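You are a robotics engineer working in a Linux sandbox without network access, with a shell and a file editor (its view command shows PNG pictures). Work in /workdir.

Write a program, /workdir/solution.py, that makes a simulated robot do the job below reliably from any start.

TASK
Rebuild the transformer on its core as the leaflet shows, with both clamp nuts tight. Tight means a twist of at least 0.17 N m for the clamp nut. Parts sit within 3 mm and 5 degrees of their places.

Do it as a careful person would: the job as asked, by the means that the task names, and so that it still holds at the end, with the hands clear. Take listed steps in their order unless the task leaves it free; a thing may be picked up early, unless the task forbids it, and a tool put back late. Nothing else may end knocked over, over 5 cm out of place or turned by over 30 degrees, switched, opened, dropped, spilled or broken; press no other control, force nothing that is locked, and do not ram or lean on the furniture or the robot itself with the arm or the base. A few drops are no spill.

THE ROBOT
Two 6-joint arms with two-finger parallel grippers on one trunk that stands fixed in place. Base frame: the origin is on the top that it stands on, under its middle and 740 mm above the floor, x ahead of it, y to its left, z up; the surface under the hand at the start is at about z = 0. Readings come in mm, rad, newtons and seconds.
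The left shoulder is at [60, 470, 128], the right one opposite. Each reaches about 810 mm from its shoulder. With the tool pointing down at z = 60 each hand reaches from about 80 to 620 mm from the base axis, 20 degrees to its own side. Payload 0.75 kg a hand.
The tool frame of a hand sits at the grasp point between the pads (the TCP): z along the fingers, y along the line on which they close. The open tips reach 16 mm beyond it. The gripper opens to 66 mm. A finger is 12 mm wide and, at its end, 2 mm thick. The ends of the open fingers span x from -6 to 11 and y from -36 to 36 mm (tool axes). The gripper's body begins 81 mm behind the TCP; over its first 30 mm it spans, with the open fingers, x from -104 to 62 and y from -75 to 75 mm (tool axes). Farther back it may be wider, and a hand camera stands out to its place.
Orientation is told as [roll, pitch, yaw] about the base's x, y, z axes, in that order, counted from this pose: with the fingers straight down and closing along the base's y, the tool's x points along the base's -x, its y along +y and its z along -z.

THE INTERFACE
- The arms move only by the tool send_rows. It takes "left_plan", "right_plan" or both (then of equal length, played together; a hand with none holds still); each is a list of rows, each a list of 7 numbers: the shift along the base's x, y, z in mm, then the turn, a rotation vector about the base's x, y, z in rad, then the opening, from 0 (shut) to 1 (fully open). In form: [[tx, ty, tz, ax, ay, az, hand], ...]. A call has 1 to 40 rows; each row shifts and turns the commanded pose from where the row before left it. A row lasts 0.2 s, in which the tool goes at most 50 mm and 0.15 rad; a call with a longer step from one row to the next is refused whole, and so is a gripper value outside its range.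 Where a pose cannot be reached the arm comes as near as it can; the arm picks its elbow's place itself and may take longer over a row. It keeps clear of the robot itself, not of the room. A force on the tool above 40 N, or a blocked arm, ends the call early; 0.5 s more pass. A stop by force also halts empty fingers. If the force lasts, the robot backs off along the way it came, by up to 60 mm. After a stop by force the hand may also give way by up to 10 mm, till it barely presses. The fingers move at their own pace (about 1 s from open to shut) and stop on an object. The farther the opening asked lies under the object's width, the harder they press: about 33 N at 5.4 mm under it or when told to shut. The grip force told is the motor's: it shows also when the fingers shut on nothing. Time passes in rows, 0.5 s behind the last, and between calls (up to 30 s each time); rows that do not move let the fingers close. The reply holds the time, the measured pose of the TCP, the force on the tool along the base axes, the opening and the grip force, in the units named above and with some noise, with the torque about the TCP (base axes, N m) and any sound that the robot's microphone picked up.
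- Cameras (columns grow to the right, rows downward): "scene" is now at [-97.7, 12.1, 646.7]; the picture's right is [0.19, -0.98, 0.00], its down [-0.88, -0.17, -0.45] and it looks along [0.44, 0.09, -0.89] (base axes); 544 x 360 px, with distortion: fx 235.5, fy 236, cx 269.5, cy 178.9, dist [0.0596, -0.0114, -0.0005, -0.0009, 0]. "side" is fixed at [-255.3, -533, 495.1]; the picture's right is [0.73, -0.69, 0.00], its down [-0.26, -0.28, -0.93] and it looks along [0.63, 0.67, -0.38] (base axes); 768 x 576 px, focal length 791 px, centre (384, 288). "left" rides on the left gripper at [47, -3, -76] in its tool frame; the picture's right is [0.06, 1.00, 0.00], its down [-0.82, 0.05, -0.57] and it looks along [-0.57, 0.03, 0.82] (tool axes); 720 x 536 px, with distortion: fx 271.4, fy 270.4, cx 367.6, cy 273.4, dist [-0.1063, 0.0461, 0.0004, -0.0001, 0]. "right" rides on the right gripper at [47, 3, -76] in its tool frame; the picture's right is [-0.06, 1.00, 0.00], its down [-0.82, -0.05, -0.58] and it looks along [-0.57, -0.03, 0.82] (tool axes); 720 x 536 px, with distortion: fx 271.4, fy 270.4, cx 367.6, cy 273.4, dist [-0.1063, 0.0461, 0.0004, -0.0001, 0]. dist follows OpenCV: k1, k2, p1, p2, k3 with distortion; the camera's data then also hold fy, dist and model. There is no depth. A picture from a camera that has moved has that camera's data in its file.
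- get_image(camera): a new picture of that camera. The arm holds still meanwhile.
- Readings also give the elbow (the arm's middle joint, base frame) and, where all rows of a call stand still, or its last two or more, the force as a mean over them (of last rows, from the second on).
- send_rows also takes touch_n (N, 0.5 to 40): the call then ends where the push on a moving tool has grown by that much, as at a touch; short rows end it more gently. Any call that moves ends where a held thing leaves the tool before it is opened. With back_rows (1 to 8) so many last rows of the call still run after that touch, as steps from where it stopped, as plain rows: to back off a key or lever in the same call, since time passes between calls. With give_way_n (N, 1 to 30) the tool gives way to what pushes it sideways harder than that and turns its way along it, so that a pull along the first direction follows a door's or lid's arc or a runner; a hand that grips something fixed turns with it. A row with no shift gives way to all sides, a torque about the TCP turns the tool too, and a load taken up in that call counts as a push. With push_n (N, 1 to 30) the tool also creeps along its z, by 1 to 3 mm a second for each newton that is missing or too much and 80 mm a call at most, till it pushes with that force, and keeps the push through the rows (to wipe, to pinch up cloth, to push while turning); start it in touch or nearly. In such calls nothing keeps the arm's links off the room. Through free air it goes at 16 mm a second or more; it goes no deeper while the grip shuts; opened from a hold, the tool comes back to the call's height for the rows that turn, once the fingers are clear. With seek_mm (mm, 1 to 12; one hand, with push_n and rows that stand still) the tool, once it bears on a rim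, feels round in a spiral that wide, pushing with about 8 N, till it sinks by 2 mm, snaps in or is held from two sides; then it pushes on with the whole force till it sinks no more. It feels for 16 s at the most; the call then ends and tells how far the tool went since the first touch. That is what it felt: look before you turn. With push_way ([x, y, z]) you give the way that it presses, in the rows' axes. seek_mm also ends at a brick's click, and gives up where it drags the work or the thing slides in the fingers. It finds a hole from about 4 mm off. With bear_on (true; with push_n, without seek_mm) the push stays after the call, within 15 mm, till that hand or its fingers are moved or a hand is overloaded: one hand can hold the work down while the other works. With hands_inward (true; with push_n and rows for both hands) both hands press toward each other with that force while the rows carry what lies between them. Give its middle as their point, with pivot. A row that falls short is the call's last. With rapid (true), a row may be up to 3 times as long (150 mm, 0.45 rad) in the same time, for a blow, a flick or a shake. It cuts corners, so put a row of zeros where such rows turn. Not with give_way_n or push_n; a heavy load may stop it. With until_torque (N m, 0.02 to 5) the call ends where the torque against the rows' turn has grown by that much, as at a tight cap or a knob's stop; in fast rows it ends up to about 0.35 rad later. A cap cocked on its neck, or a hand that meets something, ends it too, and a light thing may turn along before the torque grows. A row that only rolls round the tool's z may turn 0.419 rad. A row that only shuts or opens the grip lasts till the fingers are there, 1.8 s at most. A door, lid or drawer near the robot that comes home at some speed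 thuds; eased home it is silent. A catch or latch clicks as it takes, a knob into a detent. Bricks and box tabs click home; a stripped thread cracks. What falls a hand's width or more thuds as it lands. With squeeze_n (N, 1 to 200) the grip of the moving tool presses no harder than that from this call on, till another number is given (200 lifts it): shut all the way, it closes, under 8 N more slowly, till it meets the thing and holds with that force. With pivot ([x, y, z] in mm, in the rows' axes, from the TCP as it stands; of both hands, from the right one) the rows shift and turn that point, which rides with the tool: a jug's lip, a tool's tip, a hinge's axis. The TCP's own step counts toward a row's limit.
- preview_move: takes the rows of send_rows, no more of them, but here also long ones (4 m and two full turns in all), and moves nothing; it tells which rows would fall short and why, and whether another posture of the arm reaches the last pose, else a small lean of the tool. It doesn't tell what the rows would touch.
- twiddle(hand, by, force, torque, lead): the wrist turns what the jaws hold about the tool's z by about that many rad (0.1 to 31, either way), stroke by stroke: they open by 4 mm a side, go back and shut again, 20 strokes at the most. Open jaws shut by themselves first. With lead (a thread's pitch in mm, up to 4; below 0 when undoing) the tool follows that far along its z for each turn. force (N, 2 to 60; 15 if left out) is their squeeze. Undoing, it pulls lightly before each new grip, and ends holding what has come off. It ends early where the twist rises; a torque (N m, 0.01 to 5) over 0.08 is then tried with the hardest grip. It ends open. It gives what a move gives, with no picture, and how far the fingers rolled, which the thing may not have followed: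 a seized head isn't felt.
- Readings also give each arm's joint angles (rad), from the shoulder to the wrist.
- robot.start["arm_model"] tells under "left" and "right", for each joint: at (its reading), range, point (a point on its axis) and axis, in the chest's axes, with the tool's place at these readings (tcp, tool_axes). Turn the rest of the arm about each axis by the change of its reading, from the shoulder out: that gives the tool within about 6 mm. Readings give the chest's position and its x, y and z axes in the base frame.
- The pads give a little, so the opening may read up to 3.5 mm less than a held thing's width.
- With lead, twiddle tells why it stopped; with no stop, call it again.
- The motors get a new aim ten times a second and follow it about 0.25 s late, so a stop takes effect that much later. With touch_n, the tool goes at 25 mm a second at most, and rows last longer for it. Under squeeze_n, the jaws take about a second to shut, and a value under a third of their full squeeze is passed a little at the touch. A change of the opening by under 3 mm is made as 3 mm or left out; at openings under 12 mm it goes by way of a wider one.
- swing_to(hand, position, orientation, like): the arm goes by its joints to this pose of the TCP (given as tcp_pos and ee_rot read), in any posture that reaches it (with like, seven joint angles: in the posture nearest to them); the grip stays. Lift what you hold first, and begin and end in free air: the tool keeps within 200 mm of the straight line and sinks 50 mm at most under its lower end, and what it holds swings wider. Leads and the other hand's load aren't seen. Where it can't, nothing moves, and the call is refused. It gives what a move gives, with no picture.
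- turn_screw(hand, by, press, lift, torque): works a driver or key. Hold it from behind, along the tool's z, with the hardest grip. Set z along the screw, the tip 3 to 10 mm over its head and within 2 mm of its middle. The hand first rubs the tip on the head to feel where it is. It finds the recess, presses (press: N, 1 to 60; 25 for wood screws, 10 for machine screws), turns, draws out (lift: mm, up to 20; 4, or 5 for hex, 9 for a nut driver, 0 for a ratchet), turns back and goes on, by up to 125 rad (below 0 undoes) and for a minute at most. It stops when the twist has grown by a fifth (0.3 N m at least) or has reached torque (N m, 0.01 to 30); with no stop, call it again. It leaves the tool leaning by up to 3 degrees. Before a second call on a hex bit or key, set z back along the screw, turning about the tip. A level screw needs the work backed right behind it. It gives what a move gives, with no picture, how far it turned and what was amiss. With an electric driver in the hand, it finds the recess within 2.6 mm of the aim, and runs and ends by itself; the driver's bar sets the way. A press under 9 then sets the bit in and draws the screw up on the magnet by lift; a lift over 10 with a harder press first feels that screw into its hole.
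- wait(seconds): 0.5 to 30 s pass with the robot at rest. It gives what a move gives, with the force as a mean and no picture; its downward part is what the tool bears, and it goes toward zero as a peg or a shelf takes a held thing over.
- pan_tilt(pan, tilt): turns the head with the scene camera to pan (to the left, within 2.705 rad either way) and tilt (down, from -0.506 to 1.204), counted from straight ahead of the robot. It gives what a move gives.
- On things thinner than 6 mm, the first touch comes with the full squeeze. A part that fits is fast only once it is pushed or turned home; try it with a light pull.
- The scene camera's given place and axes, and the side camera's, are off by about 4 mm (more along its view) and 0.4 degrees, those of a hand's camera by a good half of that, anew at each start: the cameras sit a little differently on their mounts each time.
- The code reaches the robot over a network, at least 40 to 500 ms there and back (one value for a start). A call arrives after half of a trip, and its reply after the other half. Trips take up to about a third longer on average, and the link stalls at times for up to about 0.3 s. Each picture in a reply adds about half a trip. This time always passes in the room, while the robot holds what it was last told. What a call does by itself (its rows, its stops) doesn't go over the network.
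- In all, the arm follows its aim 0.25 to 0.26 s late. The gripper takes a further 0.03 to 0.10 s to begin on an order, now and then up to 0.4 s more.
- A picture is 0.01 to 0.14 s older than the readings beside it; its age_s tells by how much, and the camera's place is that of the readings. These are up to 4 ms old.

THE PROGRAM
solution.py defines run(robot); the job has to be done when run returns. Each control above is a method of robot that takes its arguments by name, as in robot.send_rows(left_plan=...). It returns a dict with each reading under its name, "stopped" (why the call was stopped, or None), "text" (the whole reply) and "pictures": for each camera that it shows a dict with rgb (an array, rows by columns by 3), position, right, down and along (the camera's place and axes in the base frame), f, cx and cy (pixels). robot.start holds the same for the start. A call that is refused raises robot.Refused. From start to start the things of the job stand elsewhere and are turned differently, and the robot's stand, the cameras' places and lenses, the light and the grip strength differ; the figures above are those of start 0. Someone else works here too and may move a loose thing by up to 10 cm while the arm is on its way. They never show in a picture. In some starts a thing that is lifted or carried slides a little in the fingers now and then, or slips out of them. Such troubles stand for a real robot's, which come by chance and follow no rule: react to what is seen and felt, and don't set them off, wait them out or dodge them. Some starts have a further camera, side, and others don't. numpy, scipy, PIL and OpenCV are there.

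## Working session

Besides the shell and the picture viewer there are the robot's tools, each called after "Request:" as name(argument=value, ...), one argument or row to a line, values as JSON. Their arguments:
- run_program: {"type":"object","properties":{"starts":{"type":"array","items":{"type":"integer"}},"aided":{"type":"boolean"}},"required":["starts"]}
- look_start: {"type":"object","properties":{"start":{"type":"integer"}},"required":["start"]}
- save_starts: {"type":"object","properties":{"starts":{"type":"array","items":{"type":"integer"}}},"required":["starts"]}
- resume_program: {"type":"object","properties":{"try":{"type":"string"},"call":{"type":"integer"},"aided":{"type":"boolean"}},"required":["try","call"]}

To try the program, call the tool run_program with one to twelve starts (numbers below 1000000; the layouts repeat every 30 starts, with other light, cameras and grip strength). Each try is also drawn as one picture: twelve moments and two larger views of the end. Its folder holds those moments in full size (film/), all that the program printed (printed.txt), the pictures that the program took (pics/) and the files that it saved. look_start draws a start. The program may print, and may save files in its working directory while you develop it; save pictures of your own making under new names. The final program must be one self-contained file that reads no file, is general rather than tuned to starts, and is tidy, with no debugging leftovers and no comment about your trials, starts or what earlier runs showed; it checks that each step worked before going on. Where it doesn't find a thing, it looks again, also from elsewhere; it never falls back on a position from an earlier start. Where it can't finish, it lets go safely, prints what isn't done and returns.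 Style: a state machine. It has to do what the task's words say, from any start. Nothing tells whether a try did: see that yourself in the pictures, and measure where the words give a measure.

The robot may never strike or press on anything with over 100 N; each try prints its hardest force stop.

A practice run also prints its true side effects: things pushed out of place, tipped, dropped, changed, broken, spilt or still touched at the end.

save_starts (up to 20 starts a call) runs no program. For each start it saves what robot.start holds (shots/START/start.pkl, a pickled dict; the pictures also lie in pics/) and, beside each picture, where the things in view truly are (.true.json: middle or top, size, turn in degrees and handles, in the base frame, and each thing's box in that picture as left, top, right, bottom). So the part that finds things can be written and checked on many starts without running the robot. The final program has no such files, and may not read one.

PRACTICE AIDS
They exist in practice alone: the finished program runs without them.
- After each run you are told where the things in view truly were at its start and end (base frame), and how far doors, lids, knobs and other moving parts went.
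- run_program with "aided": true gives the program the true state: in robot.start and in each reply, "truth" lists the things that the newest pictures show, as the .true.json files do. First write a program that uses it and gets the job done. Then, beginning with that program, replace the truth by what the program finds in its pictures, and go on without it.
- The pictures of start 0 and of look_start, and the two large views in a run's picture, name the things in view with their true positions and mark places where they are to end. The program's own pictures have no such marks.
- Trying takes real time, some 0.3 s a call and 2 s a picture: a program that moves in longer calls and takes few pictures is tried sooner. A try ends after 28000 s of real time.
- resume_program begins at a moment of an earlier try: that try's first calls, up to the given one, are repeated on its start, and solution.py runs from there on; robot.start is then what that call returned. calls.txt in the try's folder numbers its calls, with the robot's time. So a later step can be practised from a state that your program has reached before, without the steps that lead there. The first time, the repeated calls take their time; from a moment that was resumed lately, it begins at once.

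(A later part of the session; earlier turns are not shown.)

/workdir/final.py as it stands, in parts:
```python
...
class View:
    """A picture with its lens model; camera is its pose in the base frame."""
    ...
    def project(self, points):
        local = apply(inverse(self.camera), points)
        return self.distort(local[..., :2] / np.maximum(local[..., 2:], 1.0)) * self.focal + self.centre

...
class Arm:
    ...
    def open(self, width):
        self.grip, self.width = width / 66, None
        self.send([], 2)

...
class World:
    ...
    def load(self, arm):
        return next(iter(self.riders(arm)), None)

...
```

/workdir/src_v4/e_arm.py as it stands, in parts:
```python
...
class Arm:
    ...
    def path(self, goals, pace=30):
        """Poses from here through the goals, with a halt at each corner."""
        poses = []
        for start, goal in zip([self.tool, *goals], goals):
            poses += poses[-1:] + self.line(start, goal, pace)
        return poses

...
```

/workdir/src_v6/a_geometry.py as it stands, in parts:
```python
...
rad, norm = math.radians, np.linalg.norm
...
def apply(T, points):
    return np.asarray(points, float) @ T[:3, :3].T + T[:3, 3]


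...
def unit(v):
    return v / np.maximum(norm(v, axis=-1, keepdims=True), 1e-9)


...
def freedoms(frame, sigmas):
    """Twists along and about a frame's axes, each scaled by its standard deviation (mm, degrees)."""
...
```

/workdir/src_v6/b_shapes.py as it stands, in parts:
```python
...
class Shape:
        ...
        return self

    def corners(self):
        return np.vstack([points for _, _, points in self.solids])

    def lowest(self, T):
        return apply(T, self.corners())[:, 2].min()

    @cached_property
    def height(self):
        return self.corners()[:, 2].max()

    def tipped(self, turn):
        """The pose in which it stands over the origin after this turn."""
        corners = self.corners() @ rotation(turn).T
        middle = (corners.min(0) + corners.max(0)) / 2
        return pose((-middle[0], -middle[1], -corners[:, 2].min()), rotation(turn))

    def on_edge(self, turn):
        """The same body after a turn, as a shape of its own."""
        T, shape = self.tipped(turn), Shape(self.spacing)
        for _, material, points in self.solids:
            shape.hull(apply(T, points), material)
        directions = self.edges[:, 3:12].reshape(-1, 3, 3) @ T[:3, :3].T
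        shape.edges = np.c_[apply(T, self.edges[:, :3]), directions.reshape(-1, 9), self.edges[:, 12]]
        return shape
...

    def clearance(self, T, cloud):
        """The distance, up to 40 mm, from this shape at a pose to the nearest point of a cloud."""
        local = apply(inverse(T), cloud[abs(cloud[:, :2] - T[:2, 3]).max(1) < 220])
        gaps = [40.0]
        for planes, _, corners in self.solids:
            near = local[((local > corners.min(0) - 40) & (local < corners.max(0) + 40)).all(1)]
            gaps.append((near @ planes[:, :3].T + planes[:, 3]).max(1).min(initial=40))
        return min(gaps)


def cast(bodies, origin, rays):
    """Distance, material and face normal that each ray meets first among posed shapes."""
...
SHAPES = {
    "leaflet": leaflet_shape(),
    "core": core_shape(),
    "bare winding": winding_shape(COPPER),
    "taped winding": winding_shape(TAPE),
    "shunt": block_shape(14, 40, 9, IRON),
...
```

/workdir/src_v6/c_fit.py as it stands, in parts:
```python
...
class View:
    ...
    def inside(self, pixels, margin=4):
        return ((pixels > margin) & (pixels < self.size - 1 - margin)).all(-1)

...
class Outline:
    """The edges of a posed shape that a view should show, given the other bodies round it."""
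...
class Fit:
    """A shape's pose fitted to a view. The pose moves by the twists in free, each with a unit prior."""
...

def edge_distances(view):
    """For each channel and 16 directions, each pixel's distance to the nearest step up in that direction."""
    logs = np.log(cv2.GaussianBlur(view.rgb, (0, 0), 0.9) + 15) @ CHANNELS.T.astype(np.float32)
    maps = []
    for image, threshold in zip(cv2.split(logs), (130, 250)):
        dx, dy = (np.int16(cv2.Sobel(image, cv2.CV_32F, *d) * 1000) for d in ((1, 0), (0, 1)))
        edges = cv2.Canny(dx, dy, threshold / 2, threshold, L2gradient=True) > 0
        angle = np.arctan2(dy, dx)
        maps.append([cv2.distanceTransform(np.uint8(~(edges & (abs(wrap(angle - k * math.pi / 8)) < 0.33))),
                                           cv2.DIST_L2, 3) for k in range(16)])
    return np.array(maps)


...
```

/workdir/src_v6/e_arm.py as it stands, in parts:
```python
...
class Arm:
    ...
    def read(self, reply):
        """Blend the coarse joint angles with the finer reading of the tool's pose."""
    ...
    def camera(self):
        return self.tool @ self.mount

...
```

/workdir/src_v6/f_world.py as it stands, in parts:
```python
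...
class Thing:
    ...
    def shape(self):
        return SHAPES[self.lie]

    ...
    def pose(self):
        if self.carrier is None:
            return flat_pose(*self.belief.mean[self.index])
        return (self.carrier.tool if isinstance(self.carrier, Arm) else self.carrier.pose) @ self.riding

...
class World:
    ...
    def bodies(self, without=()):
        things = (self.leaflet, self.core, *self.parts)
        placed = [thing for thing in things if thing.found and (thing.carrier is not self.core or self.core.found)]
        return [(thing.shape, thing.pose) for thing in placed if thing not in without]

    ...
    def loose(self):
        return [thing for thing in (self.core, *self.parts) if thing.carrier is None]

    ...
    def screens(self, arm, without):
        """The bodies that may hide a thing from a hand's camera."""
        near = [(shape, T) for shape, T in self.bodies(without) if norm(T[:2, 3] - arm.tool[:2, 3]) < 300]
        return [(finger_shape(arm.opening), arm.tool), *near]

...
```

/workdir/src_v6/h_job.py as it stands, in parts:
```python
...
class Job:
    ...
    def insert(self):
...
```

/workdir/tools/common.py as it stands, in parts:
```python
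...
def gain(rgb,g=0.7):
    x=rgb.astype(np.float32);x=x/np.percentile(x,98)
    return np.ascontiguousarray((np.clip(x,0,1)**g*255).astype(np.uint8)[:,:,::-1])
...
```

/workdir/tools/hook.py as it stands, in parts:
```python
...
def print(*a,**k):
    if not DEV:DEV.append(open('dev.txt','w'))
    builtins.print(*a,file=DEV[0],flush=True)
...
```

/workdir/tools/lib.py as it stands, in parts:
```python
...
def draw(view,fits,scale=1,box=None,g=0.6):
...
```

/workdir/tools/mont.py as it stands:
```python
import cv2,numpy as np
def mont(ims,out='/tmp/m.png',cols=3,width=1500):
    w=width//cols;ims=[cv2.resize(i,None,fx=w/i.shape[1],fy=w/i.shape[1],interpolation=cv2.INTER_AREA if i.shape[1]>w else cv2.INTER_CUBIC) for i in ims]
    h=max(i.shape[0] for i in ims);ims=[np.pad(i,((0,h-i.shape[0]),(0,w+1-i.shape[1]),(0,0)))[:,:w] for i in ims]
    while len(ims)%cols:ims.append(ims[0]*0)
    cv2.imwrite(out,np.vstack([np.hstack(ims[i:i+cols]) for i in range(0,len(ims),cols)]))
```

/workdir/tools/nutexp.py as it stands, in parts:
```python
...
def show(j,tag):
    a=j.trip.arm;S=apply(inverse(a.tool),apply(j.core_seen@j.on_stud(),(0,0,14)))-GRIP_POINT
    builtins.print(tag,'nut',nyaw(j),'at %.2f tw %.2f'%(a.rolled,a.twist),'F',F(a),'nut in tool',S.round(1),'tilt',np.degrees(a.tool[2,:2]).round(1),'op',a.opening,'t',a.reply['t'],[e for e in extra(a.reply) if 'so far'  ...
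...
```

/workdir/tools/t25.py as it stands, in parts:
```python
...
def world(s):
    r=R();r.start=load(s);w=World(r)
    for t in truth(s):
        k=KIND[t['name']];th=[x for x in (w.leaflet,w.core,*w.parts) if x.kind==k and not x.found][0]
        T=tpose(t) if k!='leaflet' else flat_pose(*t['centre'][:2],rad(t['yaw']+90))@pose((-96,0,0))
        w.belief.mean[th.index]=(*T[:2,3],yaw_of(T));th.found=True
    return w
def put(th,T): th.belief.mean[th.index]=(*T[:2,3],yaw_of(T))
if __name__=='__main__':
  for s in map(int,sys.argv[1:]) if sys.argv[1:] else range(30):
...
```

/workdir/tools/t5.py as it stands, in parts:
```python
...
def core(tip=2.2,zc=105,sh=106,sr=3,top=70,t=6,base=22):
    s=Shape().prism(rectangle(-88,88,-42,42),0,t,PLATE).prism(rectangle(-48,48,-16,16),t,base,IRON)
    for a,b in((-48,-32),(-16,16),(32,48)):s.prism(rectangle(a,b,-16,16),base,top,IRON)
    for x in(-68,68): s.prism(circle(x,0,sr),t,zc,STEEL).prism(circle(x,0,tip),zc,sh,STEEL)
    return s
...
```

Request:
run_program(
  starts=[1,2,5,8,10,11,12,13,14,17,18,22],
  aided=true,
)

```text
start 1: the program crashed; ended at 187 s after 113 calls; force stops 0; side effects: none; picture: runs/047_start1/film.png
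truly, at the start (base frame, mm): transformer core middle [229.0, 151.0, 53.0], turned -100.0 degrees; bare winding middle [452.0, 261.0, 10.0], turned -57.0 degrees; taped winding middle [228.0, -154.0, 10.0], turned 176.0 degrees; iron yoke middle [361.0, 118.0, 8.0], turned 75.0 degrees; clamp bar middle [484.0, 21.0, 5.0], turned 116.0 degrees; small iron shunt middle [491.0, -163.0, 5.0], turned 134.0 degrees; small iron shunt middle [406.0, -157.0, 5.0], turned 158.0 degrees; clamp nut middle [400.0, -22.0, 7.0], turned -3.0 degrees; clamp nut middle [287.0, -83.0, 7.0], turned -119.0 degrees; leaflet middle [671.0, 47.0, 133.0], turned -89.0 degrees
truly, at the end (base frame, mm): transformer core middle [229.0, 151.0, 53.0], turned -100.0 degrees; bare winding middle [229.0, 150.0, 33.0], turned -99.0 degrees; taped winding middle [228.0, -154.0, 10.0], turned 176.0 degrees; iron yoke middle [361.0, 118.0, 8.0], turned 75.0 degrees; clamp bar middle [484.0, 21.0, 5.0], turned 116.0 degrees; small iron shunt middle [491.0, -163.0, 5.0], turned 134.0 degrees; small iron shunt middle [140.0, 57.0, 5.0], turned -136.0 degrees; clamp nut middle [400.0, -22.0, 7.0], turned -3.0 degrees; clamp nut middle [287.0, -83.0, 7.0], turned -119.0 degrees; battery cell middle [363.0, -869.0, 39.0], turned -90.0 degrees
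Traceback (most recent call last):
  File "solution.py", line 39, in run
    job=drive(robot,until=lambda j:S['bad'] or len(j.open_seats())<2,patch=quick)
  File "/workdir/tools/hook.py", line 72, in drive
    job.advance()
    ~~~~~~~~~~~^^
  File "/workdir/src/h_job.py", line 63, in advance
    self.state = getattr(self, self.state.name.lower())()
                 ~~~~~~~~~~~~~~~~~~~~~~~~~~~~~~~~~~~~~~^^
  File "solution.py", line 35, in c
    S['done'].add(seat);S['bad']=drop(job,arm,part,job.world.core,rng)
                                 ~~~~^^^^^^^^^^^^^^^^^^^^^^^^^^^^^^^^^
  File "solution.py", line 23, in drop
    T=[t for t in T if KIND[t['name']]==part.kind and all(norm(k[:2]-t['centre'][:2])>6 for k in known)]
                       ~~~~^^^^^^^^^^^
KeyError: 'battery cell'

start 2: the program ran to its end; ended at 293 s after 195 calls; force stops 0; side effects: none; picture: runs/047_start2/film.png
truly, at the start (base frame, mm): transformer core middle [299.0, 0.0, 53.0], turned -21.0 degrees; bare winding middle [289.0, 270.0, 10.0], turned 90.0 degrees; taped winding middle [325.0, -157.0, 10.0], turned 153.0 degrees; iron yoke middle [413.0, 276.0, 8.0], turned 43.0 degrees; clamp bar middle [464.0, 48.0, 5.0], turned -84.0 degrees; small iron shunt middle [317.0, -267.0, 5.0], turned -66.0 degrees; small iron shunt middle [514.0, -195.0, 5.0], turned -131.0 degrees; clamp nut middle [335.0, 198.0, 7.0], turned -46.0 degrees; clamp nut middle [233.0, -109.0, 7.0], turned -4.0 degrees; leaflet middle [654.0, 57.0, 133.0], turned -88.0 degrees
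truly, at the end (base frame, mm): transformer core middle [299.0, 0.0, 53.0], turned -21.0 degrees; bare winding middle [299.0, -1.0, 33.0], turned 159.0 degrees; taped winding middle [276.0, -7.0, 81.0], turned 153.0 degrees; iron yoke middle [413.0, 276.0, 8.0], turned 43.0 degrees; clamp bar middle [498.0, 298.0, 5.0], turned -84.0 degrees; small iron shunt middle [276.0, 7.0, 47.0], turned 159.0 degrees; small iron shunt middle [322.0, -8.0, 47.0], turned 159.0 degrees; clamp nut middle [335.0, 198.0, 7.0], turned -46.0 degrees; clamp nut middle [233.0, -109.0, 7.0], turned -4.0 degrees
DROP taped winding on core bad (81.0, 0)
real 225 s
DROP clamp bar on yoke ok (5.0, 0)

start 5: the program ran to its end; ended at 754 s after 390 calls; force stops 0; side effects: none; picture: runs/047_start5/film.png
truly, at the start (base frame, mm): transformer core middle [391.0, 15.0, 53.0], turned 81.0 degrees; bare winding middle [419.0, 222.0, 10.0], turned 86.0 degrees; taped winding middle [202.0, -103.0, 10.0], turned -105.0 degrees; iron yoke middle [290.0, 232.0, 8.0], turned 137.0 degrees; clamp bar middle [523.0, 203.0, 5.0], turned 93.0 degrees; small iron shunt middle [284.0, -103.0, 5.0], turned 82.0 degrees; small iron shunt middle [358.0, -303.0, 5.0], turned 152.0 degrees; clamp nut middle [223.0, 62.0, 7.0], turned -82.0 degrees; clamp nut middle [419.0, -242.0, 7.0], turned -168.0 degrees; leaflet middle [605.0, -137.0, 133.0], turned -87.0 degrees
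truly, at the end (base frame, mm): 
DROP taped winding on core ok (10.0, 180)
DROP taped winding on core ok (10.0, 0)
DROP yoke on core bad None
real 559 s

start 8: the program ran to its end; ended at 371 s after 228 calls; force stops 0; side effects: none; picture: runs/047_start8/film.png
truly, at the start (base frame, mm): transformer core middle [360.0, 44.0, 53.0], turned -93.0 degrees; bare winding middle [376.0, 274.0, 10.0], turned 159.0 degrees; taped winding middle [216.0, -112.0, 10.0], turned -54.0 degrees; iron yoke middle [254.0, 190.0, 8.0], turned -26.0 degrees; clamp bar middle [477.0, 46.0, 5.0], turned -89.0 degrees; small iron shunt middle [274.0, 97.0, 5.0], turned 153.0 degrees; small iron shunt middle [309.0, -76.0, 5.0], turned 81.0 degrees; clamp nut middle [364.0, -88.0, 7.0], turned 2.0 degrees; clamp nut middle [475.0, -121.0, 7.0], turned 12.0 degrees; leaflet middle [632.0, 119.0, 133.0], turned -85.0 degrees
truly, at the end (base frame, mm): 
DROP taped winding on core bad None
real 272 s
DROP clamp bar on yoke bad None

start 10: the program ran to its end; ended at 494 s after 338 calls; force stops 0; side effects: none; picture: runs/047_start10/film.png
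truly, at the start (base frame, mm): transformer core middle [294.0, 84.0, 53.0], turned 37.0 degrees; bare winding middle [223.0, 236.0, 10.0], turned -5.0 degrees; taped winding middle [295.0, -91.0, 10.0], turned 11.0 degrees; iron yoke middle [45.0, 186.0, 8.0], turned -180.0 degrees; clamp bar middle [111.0, -29.0, 5.0], turned -105.0 degrees; small iron shunt middle [330.0, -166.0, 5.0], turned -40.0 degrees; small iron shunt middle [362.0, -235.0, 5.0], turned -124.0 degrees; clamp nut middle [99.0, 104.0, 7.0], turned 61.0 degrees; clamp nut middle [217.0, -130.0, 7.0], turned -150.0 degrees; leaflet middle [564.0, 74.0, 133.0], turned -87.0 degrees
truly, at the end (base frame, mm): transformer core middle [294.0, 84.0, 53.0], turned 37.0 degrees; bare winding middle [293.0, 84.0, 33.0], turned -142.0 degrees; taped winding middle [293.0, 84.0, 61.0], turned 37.0 degrees; iron yoke middle [294.0, 84.0, 79.0], turned -142.0 degrees; clamp bar middle [293.0, 84.0, 92.0], turned -143.0 degrees; small iron shunt middle [274.0, 69.0, 47.0], turned -143.0 degrees; small iron shunt middle [312.0, 98.0, 47.0], turned -142.0 degrees; clamp nut middle [333.0, 112.0, 109.0], turned 130.0 degrees; clamp nut middle [217.0, -130.0, 7.0], turned -150.0 degrees
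DROP nut on core bad (109.0, 90)
real 432 s

start 11: the program ran to its end; ended at 270 s after 162 calls; force stops 0; side effects: none; picture: runs/047_start11/film.png
truly, at the start (base frame, mm): transformer core middle [199.0, 36.0, 53.0], turned 120.0 degrees; bare winding middle [382.0, 316.0, 10.0], turned 123.0 degrees; taped winding middle [326.0, -166.0, 10.0], turned -19.0 degrees; iron yoke middle [159.0, 230.0, 8.0], turned -133.0 degrees; clamp bar middle [332.0, -13.0, 5.0], turned 80.0 degrees; small iron shunt middle [242.0, -148.0, 5.0], turned -71.0 degrees; small iron shunt middle [357.0, 113.0, 5.0], turned -179.0 degrees; clamp nut middle [397.0, -53.0, 7.0], turned -139.0 degrees; clamp nut middle [433.0, -239.0, 7.0], turned -33.0 degrees; leaflet middle [614.0, 60.0, 133.0], turned -92.0 degrees
truly, at the end (base frame, mm): transformer core middle [199.0, 36.0, 53.0], turned 120.0 degrees; bare winding middle [200.0, 36.0, 33.0], turned 121.0 degrees; taped winding middle [326.0, -165.0, 10.0], turned -19.0 degrees; iron yoke middle [156.0, 236.0, 8.0], turned -135.0 degrees; clamp bar middle [333.0, -13.0, 5.0], turned 81.0 degrees; small iron shunt middle [243.0, -149.0, 5.0], turned -70.0 degrees; small iron shunt middle [306.0, -41.0, 14.0], turned -9.0 degrees; clamp nut middle [225.0, -140.0, 11.0], turned -158.0 degrees; clamp nut middle [324.0, -158.0, 10.0], turned 9.0 degrees
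DROP shunt on core bad (14.0, 83)
real 140 s
DROP nut on taped winding bad (10.0, 40)
DROP nut on shunt bad (11.0, 54)

start 12: the program ran to its end; ended at 377 s after 235 calls; force stops 0; side effects: none; picture: runs/047_start12/film.png
truly, at the start (base frame, mm): transformer core middle [417.0, 37.0, 53.0], turned -81.0 degrees; bare winding middle [275.0, 84.0, 10.0], turned 51.0 degrees; taped winding middle [433.0, -151.0, 10.0], turned 69.0 degrees; iron yoke middle [255.0, -22.0, 8.0], turned 28.0 degrees; clamp bar middle [427.0, 293.0, 5.0], turned -27.0 degrees; small iron shunt middle [468.0, -219.0, 5.0], turned 104.0 degrees; small iron shunt middle [316.0, -128.0, 5.0], turned 39.0 degrees; clamp nut middle [512.0, 131.0, 7.0], turned -25.0 degrees; clamp nut middle [533.0, -59.0, 7.0], turned 160.0 degrees; leaflet middle [670.0, 44.0, 133.0], turned -91.0 degrees
truly, at the end (base frame, mm): 
DROP shunt on core bad None
real 257 s
DROP nut on yoke bad None
DROP shunt on taped winding bad None

start 13: the program ran to its end; ended at 553 s after 303 calls; force stops 0; side effects: none; picture: runs/047_start13/film.png
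truly, at the start (base frame, mm): transformer core middle [221.0, 193.0, 53.0], turned -72.0 degrees; bare winding middle [439.0, 321.0, 10.0], turned 165.0 degrees; taped winding middle [440.0, -257.0, 10.0], turned 153.0 degrees; iron yoke middle [213.0, -113.0, 8.0], turned 140.0 degrees; clamp bar middle [365.0, 4.0, 5.0], turned 131.0 degrees; small iron shunt middle [325.0, -234.0, 5.0], turned 141.0 degrees; small iron shunt middle [231.0, 27.0, 5.0], turned 35.0 degrees; clamp nut middle [332.0, 123.0, 7.0], turned -144.0 degrees; clamp nut middle [412.0, -128.0, 7.0], turned -34.0 degrees; leaflet middle [663.0, -31.0, 133.0], turned -88.0 degrees
truly, at the end (base frame, mm): 
DROP clamp bar on core bad None
real 439 s

start 14: the program ran to its end; ended at 497 s after 337 calls; force stops 0; side effects: none; picture: runs/047_start14/film.png
truly, at the start (base frame, mm): transformer core middle [341.0, 29.0, 53.0], turned -67.0 degrees; bare winding middle [360.0, 208.0, 10.0], turned 98.0 degrees; taped winding middle [354.0, -216.0, 10.0], turned 165.0 degrees; iron yoke middle [95.0, 216.0, 8.0], turned 81.0 degrees; clamp bar middle [115.0, 48.0, 5.0], turned -108.0 degrees; small iron shunt middle [255.0, -217.0, 5.0], turned 149.0 degrees; small iron shunt middle [214.0, 81.0, 5.0], turned -41.0 degrees; clamp nut middle [284.0, -138.0, 7.0], turned -126.0 degrees; clamp nut middle [209.0, -52.0, 7.0], turned 126.0 degrees; leaflet middle [574.0, 167.0, 133.0], turned -92.0 degrees
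truly, at the end (base frame, mm): transformer core middle [341.0, 29.0, 53.0], turned -67.0 degrees; bare winding middle [341.0, 29.0, 33.0], turned 113.0 degrees; taped winding middle [341.0, 29.0, 61.0], turned -66.0 degrees; iron yoke middle [342.0, 28.0, 79.0], turned 112.0 degrees; clamp bar middle [342.0, 29.0, 92.0], turned -67.0 degrees; small iron shunt middle [331.0, 50.0, 47.0], turned -67.0 degrees; small iron shunt middle [351.0, 6.0, 47.0], turned -67.0 degrees; clamp nut middle [267.0, 60.0, 10.0], turned 65.0 degrees; clamp nut middle [209.0, -52.0, 7.0], turned 126.0 degrees; leaflet middle [574.0, 167.0, 133.0], turned -92.0 degrees
DROP nut on core bad (10.0, 163)
real 428 s

start 17: the program ran to its end; ended at 550 s after 354 calls; force stops 0; side effects: none; picture: runs/047_start17/film.png
truly, at the start (base frame, mm): transformer core middle [371.0, 28.0, 53.0], turned -94.0 degrees; bare winding middle [290.0, 195.0, 10.0], turned 161.0 degrees; taped winding middle [392.0, -163.0, 10.0], turned 107.0 degrees; iron yoke middle [239.0, -150.0, 8.0], turned 82.0 degrees; clamp bar middle [185.0, -11.0, 5.0], turned -42.0 degrees; small iron shunt middle [479.0, -118.0, 5.0], turned 114.0 degrees; small iron shunt middle [329.0, -245.0, 5.0], turned 27.0 degrees; clamp nut middle [388.0, 172.0, 7.0], turned 170.0 degrees; clamp nut middle [458.0, 33.0, 7.0], turned 137.0 degrees; leaflet middle [636.0, 74.0, 133.0], turned -84.0 degrees
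truly, at the end (base frame, mm): transformer core middle [371.0, 28.0, 53.0], turned -94.0 degrees; bare winding middle [370.0, 28.0, 33.0], turned 86.0 degrees; taped winding middle [371.0, 27.0, 61.0], turned 85.0 degrees; iron yoke middle [371.0, 28.0, 79.0], turned 86.0 degrees; clamp bar middle [399.0, 121.0, 11.0], turned -27.0 degrees; small iron shunt middle [373.0, 51.0, 47.0], turned 86.0 degrees; small iron shunt middle [369.0, 5.0, 47.0], turned 86.0 degrees; clamp nut middle [388.0, 172.0, 7.0], turned 170.0 degrees; clamp nut middle [458.0, 33.0, 7.0], turned 137.0 degrees
DROP yoke on core ok (8.0, 180)
DROP clamp bar on core bad (11.0, 172)
real 458 s

start 18: the program ran to its end; ended at 741 s after 446 calls; force stops 0; side effects: none; picture: runs/047_start18/film.png
truly, at the start (base frame, mm): transformer core middle [383.0, 47.0, 53.0], turned -91.0 degrees; bare winding middle [458.0, 274.0, 10.0], turned 170.0 degrees; taped winding middle [394.0, -137.0, 10.0], turned -15.0 degrees; iron yoke middle [152.0, 53.0, 8.0], turned -150.0 degrees; clamp bar middle [209.0, -36.0, 5.0], turned -180.0 degrees; small iron shunt middle [299.0, -97.0, 5.0], turned 150.0 degrees; small iron shunt middle [292.0, -249.0, 5.0], turned 42.0 degrees; clamp nut middle [401.0, 172.0, 7.0], turned 94.0 degrees; clamp nut middle [489.0, -162.0, 7.0], turned -173.0 degrees; leaflet middle [678.0, 37.0, 133.0], turned -88.0 degrees
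truly, at the end (base frame, mm): transformer core middle [363.0, 39.0, 53.0], turned -88.0 degrees; bare winding middle [363.0, 38.0, 33.0], turned 92.0 degrees; taped winding middle [363.0, 38.0, 61.0], turned -88.0 degrees; iron yoke middle [364.0, 40.0, 79.0], turned 93.0 degrees; clamp bar middle [306.0, -49.0, 51.0], turned -147.0 degrees; small iron shunt middle [362.0, 62.0, 47.0], turned -88.0 degrees; small iron shunt middle [365.0, 14.0, 47.0], turned -88.0 degrees; clamp nut middle [401.0, 172.0, 7.0], turned 94.0 degrees; clamp nut middle [489.0, -162.0, 7.0], turned -173.0 degrees
DROP taped winding on core ok (10.0, 180)
DROP yoke on core ok (8.0, 180)
DROP clamp bar on core bad (51.0, 143)
real 577 s

start 22: the program ran to its end; ended at 486 s after 314 calls; force stops 0; side effects: none; picture: runs/047_start22/film.png
truly, at the start (base frame, mm): transformer core middle [313.0, 40.0, 53.0], turned -120.0 degrees; bare winding middle [362.0, 355.0, 10.0], turned -96.0 degrees; taped winding middle [285.0, -241.0, 10.0], turned 89.0 degrees; iron yoke middle [148.0, 201.0, 8.0], turned 105.0 degrees; clamp bar middle [427.0, -36.0, 5.0], turned 91.0 degrees; small iron shunt middle [335.0, -145.0, 5.0], turned 154.0 degrees; small iron shunt middle [187.0, -38.0, 5.0], turned 169.0 degrees; clamp nut middle [166.0, 47.0, 7.0], turned 104.0 degrees; clamp nut middle [157.0, -152.0, 7.0], turned -140.0 degrees; leaflet middle [569.0, 50.0, 133.0], turned -91.0 degrees
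truly, at the end (base frame, mm): transformer core middle [313.0, 40.0, 53.0], turned -120.0 degrees; bare winding middle [313.0, 39.0, 33.0], turned -120.0 degrees; taped winding middle [151.0, 58.0, 18.0], turned -152.0 degrees; iron yoke middle [148.0, 201.0, 8.0], turned 105.0 degrees; clamp bar middle [428.0, -36.0, 5.0], turned 90.0 degrees; small iron shunt middle [325.0, 60.0, 47.0], turned -120.0 degrees; small iron shunt middle [301.0, 18.0, 47.0], turned 60.0 degrees; clamp nut middle [165.0, 41.0, 7.0], turned 94.0 degrees; clamp nut middle [382.0, -81.0, 7.0], turned -48.0 degrees; leaflet middle [569.0, 50.0, 133.0], turned -91.0 degrees
DROP shunt on core ok (5.0, 180)
DROP shunt on core ok (5.0, 0)
DROP taped winding on core bad (18.0, 163)
real 364 s
DROP nut on clamp bar ok (7.0, 180)
```

```bash
cd /workdir && cp final.py solution.py && ls runs/047_*/drop*.pkl | wc -l
```

```text
25
```

```bash
cd /workdir && cmp solution.py final.py; cat > tools/t74.py <<'E'
from lib import *
import __main__,lib
def drops(pat='047_*'):
    return sorted(glob.glob('/workdir/runs/%s/drop*.pkl'%pat))
def label(f): return f.split('/')[-2].replace('_start','/')[1:]+'.'+f.split('drop')[-1][:-4]
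if __name__=='__main__':
    ims=[]
    for f in drops(sys.argv[1]):
        d=pickle.load(open(f,'rb'))
        if not d['bad']:continue
        job=pickle.loads(d['job']);part=job.world.parts[d['index']]
        c=np.array(d['truth']['centre']) if d['truth'] else d['place']*(1,1,.3)
        V=[View(s[2]) for s in d['shots']];k=min(2,len(V)-1);v=V[k];p=v.project(c).astype(int);h=110 if d['truth'] else 170
        im=np.pad(gain(v.rgb,.6),((200,200),(200,200),(0,0)));p=np.clip(p,0,v.size)+200;im=im[p[1]-h:p[1]+h,p[0]-h:p[0]+h].copy();im=cv2.resize(im,(250,250))
        cv2.putText(im,label(f)+' '+part.kind,(3,14),0,.45,(0,255,255),1);ims.append(im)
    mont(ims,cols=6,width=1500)
E
cd tools && python t74.py '047_*'
```

```text
(no output)
```

View /tmp/m.png

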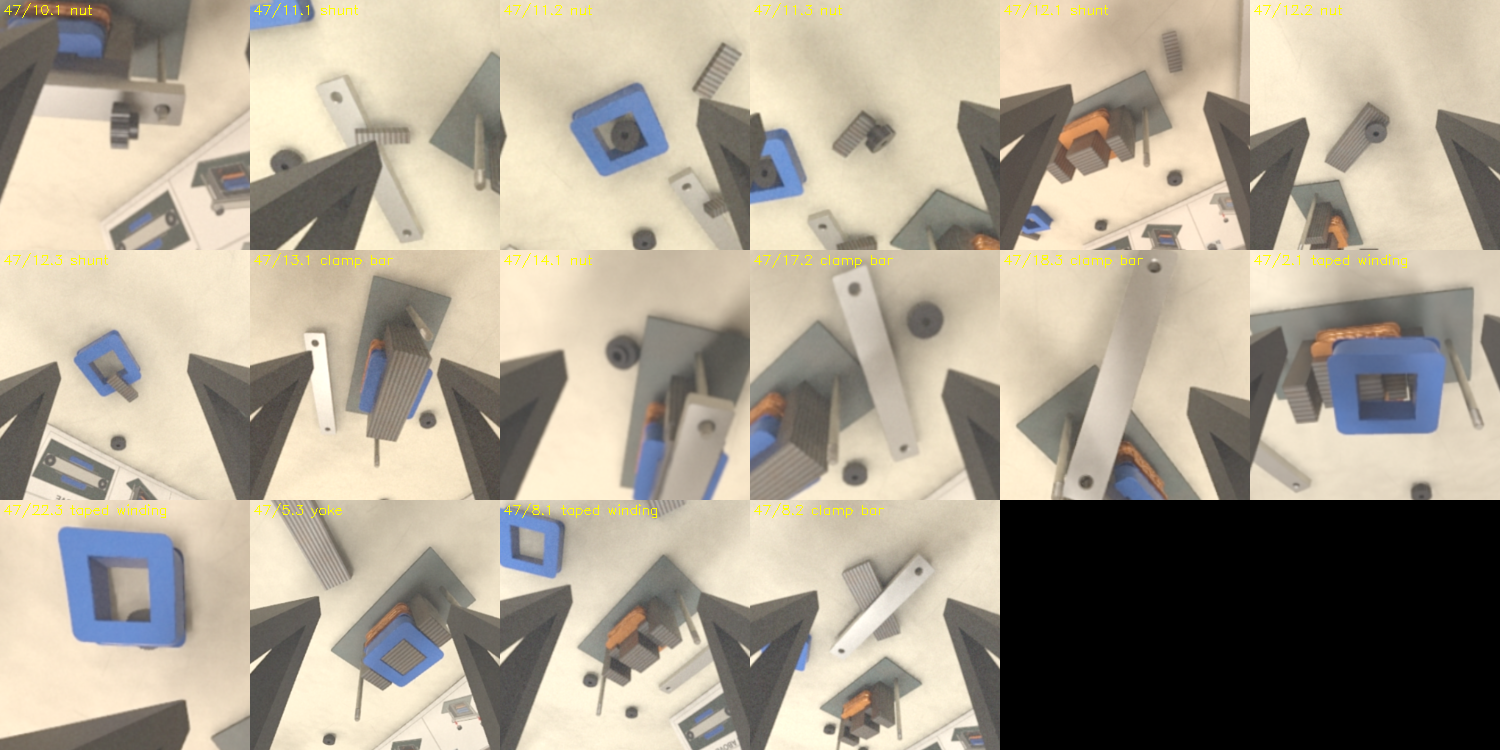

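```bash
cd /workdir && cat tools/sub.py && python - <<'E'
import sys;sys.path.insert(0,'tools')
def sub(p,a,b):
    s=open(p).read();assert s.count(a)==1,(p,a,s.count(a));open(p,'w').write(s.replace(a,b))
sub('src/c_fit.py','def edge_distances(view):','def edge_distances(view, wanted=True):')
sub('src/c_fit.py','edges = cv2.Canny(dx, dy, threshold / 2, threshold, L2gradient=True) > 0','edges = (cv2.Canny(dx, dy, threshold / 2, threshold, L2gradient=True) > 0) & wanted')
sub('src/b_shapes.py','''    def clearance(self, T, cloud):''','''    @cached_property
    def creases(self):
        """The sharp edges, without those where two of its solids meet."""
        edges = self.edges[((self.edges[:, 6:9] * self.edges[:, 9:12]).sum(1) < 0.8) | (self.edges[:, 12] > 0)]
        for a, b in ((6, 9), (9, 6)):
            probes = edges[:, :3] + 0.9 * edges[:, a:a + 3] - 0.3 * edges[:, b:b + 3]
            edges = edges[np.min([(probes @ p[:, :3].T + p[:, 3]).max(1) for p, _, _ in self.solids], 0) > 0]
        return edges

    def clearance(self, T, cloud):''')
sub('src/b_shapes.py','''    def corners(self):
        return np.vstack([points for _, _, points in self.solids])
''','''    def corners(self):
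        return np.vstack([points for _, _, points in self.solids])

    @cached_property
    def middle(self):
        return (self.corners().min(0) + self.corners().max(0)) / 2
''')
E
cat > src/c_zscan.py <<'E'
# ---------------------------------------------------------------- finding a part that may lie in any way

class Surplus:
    """The edges in a view that the known bodies don't account for."""

    def __init__(self, view, bodies):
        self.view, self.bodies = view, bodies
        pixels = np.stack(np.meshgrid(*(np.arange(0, n, 4) + 1.5 for n in view.size)), -1)
        depth = cast(bodies, view.camera[:3, 3], view.rays(pixels.reshape(-1, 2)))[0]
        self.depth = depth.reshape(pixels.shape[:2])
        known = np.zeros(view.rgb.shape[:2], np.uint8)
        for body in bodies[1:]:
            outline = Outline(view, *body, [other for other in bodies if other is not body])
            strokes = outline.pixels[:, None] + outline.along[:, None] * [[-3], [3]]
            cv2.polylines(known, np.int32(np.rint(strokes)), False, 1, 3)
        self.distances = edge_distances(view, known == 0).reshape(4, 8, *known.shape).min(0)

    @lru_cache(maxsize=8)
    def matches(self, blur):
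        """How much nearer than usual round there each pixel is to an edge, for eight directions."""
        nearness = 1 / (1 + (self.distances / blur) ** 2)
        return nearness - np.array([cv2.blur(image, (int(10 + 6 * blur),) * 2) for image in nearness])

    def rate(self, edges, turns, places, blur):
        """For each pose, how well the view bears out those of these edge points that it should show."""
        view, eye, back = self.view, self.view.camera[:3, 3], turns.transpose(0, 2, 1)
        points = edges[:, :3] @ back + places[:, None]
        pixels = view.project(points)
        along = view.project(points + edges[:, 3:6] @ back) - pixels
        way = np.rint(np.arctan2(along[..., 0], -along[..., 1]) * 8 / math.pi).astype(int) % 8
        u, r = np.clip(np.rint(pixels), 0, view.size - 1).astype(int).transpose(2, 0, 1)
        sight = edges[:, :3] - (eye - places)[:, None] @ turns
        facing = np.minimum((sight * edges[:, 6:9]).sum(2), (sight * edges[:, 9:12]).sum(2)) < 0
        shown = facing & view.inside(pixels) & (norm(sight, axis=2) < self.depth[r // 4, u // 4] + 5)
        return (self.matches(blur)[way, r, u] * shown).mean(1)


def resting_poses(shape, place, reach, bodies, count, random):
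    """Turns and middles of a shape that is put down at random round a place and left to tip over."""
    cells = np.stack(np.meshgrid(*[np.arange(-reach - 90, reach + 91, 2)] * 2, indexing="ij"), -1)
    eye = np.array([*place, 1e4])
    rays = unit(np.c_[cells.reshape(-1, 2), np.full(cells.size // 2, -eye[2])])
    relief = np.maximum(eye[2] + cast(bodies, eye, rays)[0] * rays[:, 2], 0).reshape(cells.shape[:2])
    points = shape.creases[random.permutation(len(shape.creases))[:90], :3] - shape.middle
    offsets = random.uniform(-reach, reach, (count, 1, 2))

    def height(turns):
        turned = points @ turns.transpose(0, 2, 1)
        i, j = np.rint((turned[..., :2] + offsets - cells[0, 0]) / 2).astype(int).transpose(2, 0, 1)
        return (relief[i, j] - turned[..., 2]).max(1)

    turns = Rotation.from_quat(random.normal(size=(count, 4))).as_matrix()
    heights = height(turns)
    for step in np.geomspace(0.7, 0.04, 20):
        tipped = Rotation.from_rotvec(random.normal(size=(count, 3)) * (step, step, 0)).as_matrix() @ turns
        lower = height(tipped)
        turns[lower < heights] = tipped[lower < heights]
        heights = np.minimum(heights, lower)
    return turns, np.c_[offsets[:, 0] + place, heights]


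def scan(surpluses, shape, place, reach, bodies):
    """(score, pose) for the resting pose round a place that all views agree on best."""
    random = np.random.default_rng(len(bodies))
    turns, places = resting_poses(shape, place, reach, bodies, 4000 + 3 * int(reach) ** 2, random)
    creases = random.permutation(shape.creases) - np.r_[shape.middle, np.zeros(10)]
    size = norm(creases[:, :3], axis=1).max()
    spread = np.r_[1, 1, 1, 1 / np.maximum(norm(np.cross(np.eye(3)[:, None], creases[:, :3]), axis=2).max(1), 1)]
    rate = lambda turns, places, blur, count: sum(s.rate(creases[:count], turns, places, blur) for s in surpluses)
    best = np.argsort(-rate(turns, places, 5, 40))[:600]
    turns, places = turns[best], places[best]
    for blur, keep in ((5, 100), (3, 24), (1.5, 8)):
        ratings = rate(turns, places, blur, 90)
        for step in np.geomspace(0.6, 0.15, 6000 // len(turns) // 2 + 10) * blur:
            moves = random.normal(size=(len(turns), 6)) * spread * step
            tried = turns @ Rotation.from_rotvec(moves[:, 3:]).as_matrix(), places + moves[:, :3]
            new = rate(*tried, blur, 90)
            better = new > ratings
            turns[better], places[better], ratings[better] = tried[0][better], tried[1][better], new[better]
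        best = np.argsort(-ratings)[:keep]
        turns, places, ratings = turns[best], places[best], ratings[best]
    found = []
    for turn, middle, rating in zip(turns, places, ratings):
        T = pose(middle, turn) @ pose(-shape.middle)
        fits = [Fit(s.view, shape, T, freedoms(T, (0.6, 0.6, 0.6, 1, 1, 1)), s.bodies, spans=(2.5,)) for s in surpluses]
        found.append((sum(f.score * f.count for f in fits) / (sum(f.count for f in fits) + 20), rating / len(surpluses), T, fits))
    return sorted(found, key=lambda f: -f[0] - f[1])


E
cat > tools/t75.py <<'E'
"""Offline scan on the drop samples."""
from t74 import *
import time
from multiprocessing import Pool
np.set_printoptions(suppress=True,linewidth=200,precision=2)
def prepare(f,use=(0,1,2,4,5)):
    d=pickle.load(open(f,'rb'));job=pickle.loads(d['job']);w=job.world;part=w.parts[d['index']];S=[]
    for k,(side,reply,pic,tr) in enumerate(d['shots']):
        if k not in use:continue
        arm=[a for a in w.arms if a.side==side][0];arm.read(reply);v=View(pic);v.camera=arm.camera
        marks=sorted([t for t in w.loose() if t.found and t.kind not in('shunt','nut')],key=lambda t:norm(t.pose[:2,3]-d['place'][:2]))[:1]
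        for m in marks:w.sight(arm,v,m)
        S.append(Surplus(v,w.screens(arm,[w.leaflet])))
    return d,w,part,S
def one(f):
    t0=time.time();d,w,part,S=prepare(f);t1=time.time()
    c=np.array(d['truth']['centre']) if d['truth'] else None
    place=d['place'][:2] if c is None or norm(c[:2]-d['place'][:2])<70 else c[:2]+(20,-20)
    R=scan(S,SHAPES[part.kind],place,80,w.bodies([w.leaflet]));s,r,T,fits=R[0]
    m=apply(T,SHAPES[part.kind].middle)
    far=scan(S,SHAPES[part.kind],m[:2]+130*unit(w.core.pose[:2,3]-m[:2]+(1,1)),60,w.bodies([w.leaflet]))[0]
    k=int(np.argmax([x.count for x in fits]));im=cv2.resize(draw(S[k].view,[fits[k]],250,'auto'),(250,250)) if fits[k].count else np.zeros((250,250,3),np.uint8)
    cv2.putText(im,label(f),(3,14),0,.45,(0,255,255),1)
    return '%-8s %-13s %s s%.2f r%.2f z%3.0f tilt%4.0f err %-18s | far s%.2f r%.2f d%3.0f| %.0f+%.0fs'%(label(f),part.kind,'bad' if d['bad'] else 'ok ',s,r,m[2],np.degrees(np.arccos(T[2,2])),None if c is None else str((m-c).round())+str(d['truth']['tilt']),far[0],far[1],norm(apply(far[2],SHAPES[part.kind].middle)-m),t1-t0,(time.time()-t1)/2),im
if __name__=='__main__':
    with Pool(8) as p:R=p.map(one,drops(sys.argv[1]),1)
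    print('\n'.join(r[0] for r in R));mont([r[1] for r in R],cols=7,width=1400)
E
nproc; cd tools && OMP_NUM_THREADS=1 OPENBLAS_NUM_THREADS=1 timeout 560 python t75.py '047_*'
```

```text
def sub(path,old,new):
    path='/workdir/'+path
    s=open(path).read(); assert s.count(old)==1,(path,old,s.count(old)); open(path,'w').write(s.replace(old,new))
def cut(path,a,b,new):
    path='/workdir/'+path
    s=open(path).read(); assert s.count(a)==1,(a,s.count(a)); i=s.index(a);j=s.index(b,i); open(path,'w').write(s[:i]+new+s[j:])
2
```

```bash
cd /workdir && pkill -f t75.py; ls src; cmp solution.py final.py; cd tools && sed -i 's/Pool(8)/Pool(2)/' t75.py && OMP_NUM_THREADS=1 OPENBLAS_NUM_THREADS=1 timeout 400 python - <<'E' 2>&1 | cut -c1-170 | grep -v '^$' | head -24
from t75 import *
import cProfile,pstats
f=[f for f in drops() if label(f)=='47/11.1'][0]
pr=cProfile.Profile();pr.enable();print(one(f)[0]);pr.disable()
pstats.Stats(pr).sort_stats('tottime').print_stats(12)
E
```

```text
a_geometry.py
b_shapes.py
c_fit.py
c_zfind.py
c_zscan.py
d_chain.py
e_arm.py
f_world.py
g_plan.py
h_job.py
47/11.1  shunt         bad s0.74 r0.26 z 13 tilt  97 err [ 1. -4. -1.]83    | far s0.48 r0.08 d140| 5+4s
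         687807 function calls (687672 primitive calls) in 14.190 seconds
   Ordered by: internal time
   List reduced from 396 to 12 due to restriction <12>
   ncalls  tottime  percall  cumtime  percall filename:lineno(function)
    38602    2.604    0.000    2.604    0.000 {method 'reduce' of 'numpy.ufunc' objects}
       42    2.062    0.049    2.238    0.053 /workdir/src/c_zscan.py:47(height)
     1940    1.647    0.001    5.734    0.003 /workdir/src/c_zscan.py:24(rate)
      320    1.607    0.005    1.607    0.005 /workdir/src/a_geometry.py:76(wrap)
     4322    1.108    0.000    2.527    0.001 /workdir/src/c_fit.py:29(project)
     7754    0.839    0.000    0.933    0.000 /workdir/src/c_fit.py:21(distort)
      421    0.779    0.002    1.871    0.004 /workdir/src/b_shapes.py:118(cast)
      320    0.672    0.002    0.672    0.002 {distanceTransform}
     8648    0.561    0.000    0.563    0.000 /workdir/src/a_geometry.py:55(apply)
       30    0.267    0.009    0.854    0.028 /workdir/src/c_fit.py:177(rate)
     4464    0.229    0.000    0.229    0.000 {built-in method numpy.array}
```

```bash
cd /workdir/tools && python - <<'E'
s=open('t75.py').read()
s=s.replace("from multiprocessing import Pool","from multiprocessing import get_context\nPool=get_context('spawn').Pool")
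open('t75.py','w').write(s)
E
OMP_NUM_THREADS=1 OPENBLAS_NUM_THREADS=1 timeout 560 python t75.py '047_*' 2>&1 | tail -30
```

```text
47/10.1  nut           bad s0.67 r0.22 z109 tilt  90 err [2. 2. 0.]90       | far s0.14 r0.07 d137| 5+4s
47/11.1  shunt         bad s0.74 r0.26 z 13 tilt  97 err [ 1. -4. -1.]83    | far s0.48 r0.08 d140| 5+4s
47/11.2  nut           bad s0.65 r0.29 z 10 tilt  41 err [-1. -4.  0.]40    | far s0.04 r0.10 d160| 5+4s
47/11.3  nut           bad s0.75 r0.26 z 10 tilt  56 err [ 0. -3. -1.]54    | far s0.18 r0.13 d107| 5+4s
47/12.1  shunt         bad s0.64 r0.33 z  5 tilt   3 err None               | far s0.40 r0.08 d143| 4+4s
47/12.2  nut           bad s0.74 r0.32 z 23 tilt   0 err None               | far s0.20 r0.10 d121| 4+4s
47/12.3  shunt         bad s0.61 r0.24 z 24 tilt   3 err None               | far s0.25 r0.07 d159| 5+4s
47/13.1  clamp bar     bad s0.75 r0.30 z  5 tilt   1 err None               | far s0.22 r0.11 d 78| 5+5s
47/14.1  nut           bad s0.48 r0.16 z  5 tilt  15 err [ 5. -2. -5.]163   | far s0.15 r0.10 d108| 5+4s
47/17.1  yoke          ok  s0.63 r0.21 z  7 tilt 178 err [ 0.  1. -1.]180   | far s0.16 r0.06 d 50| 5+4s
47/17.2  clamp bar     bad s0.68 r0.29 z 12 tilt  11 err [1. 0. 1.]172      | far s0.38 r0.05 d133| 5+4s
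47/18.1  taped winding ok  s0.77 r0.19 z  9 tilt   1 err [ 1.  0. -1.]180   | far s0.13 r0.05 d185| 4+4s
47/18.2  yoke          ok  s0.73 r0.19 z  7 tilt 178 err [ 0.  0. -1.]180   | far s0.26 r0.06 d120| 5+4s
47/18.3  clamp bar     bad s0.76 r0.27 z 50 tilt 143 err [ 0. -1. -1.]143   | far s0.43 r0.07 d138| 5+5s
47/2.1   taped winding bad s0.74 r0.29 z 80 tilt   0 err [-1. -1. -1.]0     | far s0.07 r0.06 d102| 4+5s
47/2.2   clamp bar     ok  s0.79 r0.30 z  6 tilt   2 err [-1. -4.  1.]0     | far s0.30 r0.07 d115| 4+4s
47/22.1  shunt         ok  s0.71 r0.28 z  3 tilt   1 err [ 8.  1. -2.]180   | far s0.47 r0.07 d142| 4+4s
47/22.2  shunt         ok  s0.68 r0.29 z  4 tilt   2 err [ 9.  1. -1.]0     | far s0.42 r0.09 d149| 4+4s
47/22.3  taped winding bad s0.67 r0.26 z 16 tilt 163 err [ 9.  1. -2.]163   | far s0.12 r0.06 d150| 4+5s
47/22.4  nut           ok  s0.59 r0.34 z  3 tilt   1 err [11.  1. -4.]180   | far s0.16 r0.09 d102| 4+4s
47/5.1   taped winding ok  s0.73 r0.27 z  9 tilt 180 err [-6. -0. -1.]180   | far s0.11 r0.07 d 53| 4+4s
47/5.2   taped winding ok  s0.77 r0.25 z  9 tilt   1 err [-6.  1. -1.]0     | far s0.14 r0.07 d177| 4+5s
47/5.3   yoke          bad s0.21 r0.08 z 22 tilt  88 err None               | far s0.13 r0.06 d117| 4+4s
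47/8.1   taped winding bad s0.18 r0.09 z  7 tilt   8 err None               | far s0.14 r0.05 d107| 4+4s
47/8.2   clamp bar     bad s0.74 r0.32 z 21 tilt   1 err None               | far s0.25 r0.06 d 85| 4+4s
```

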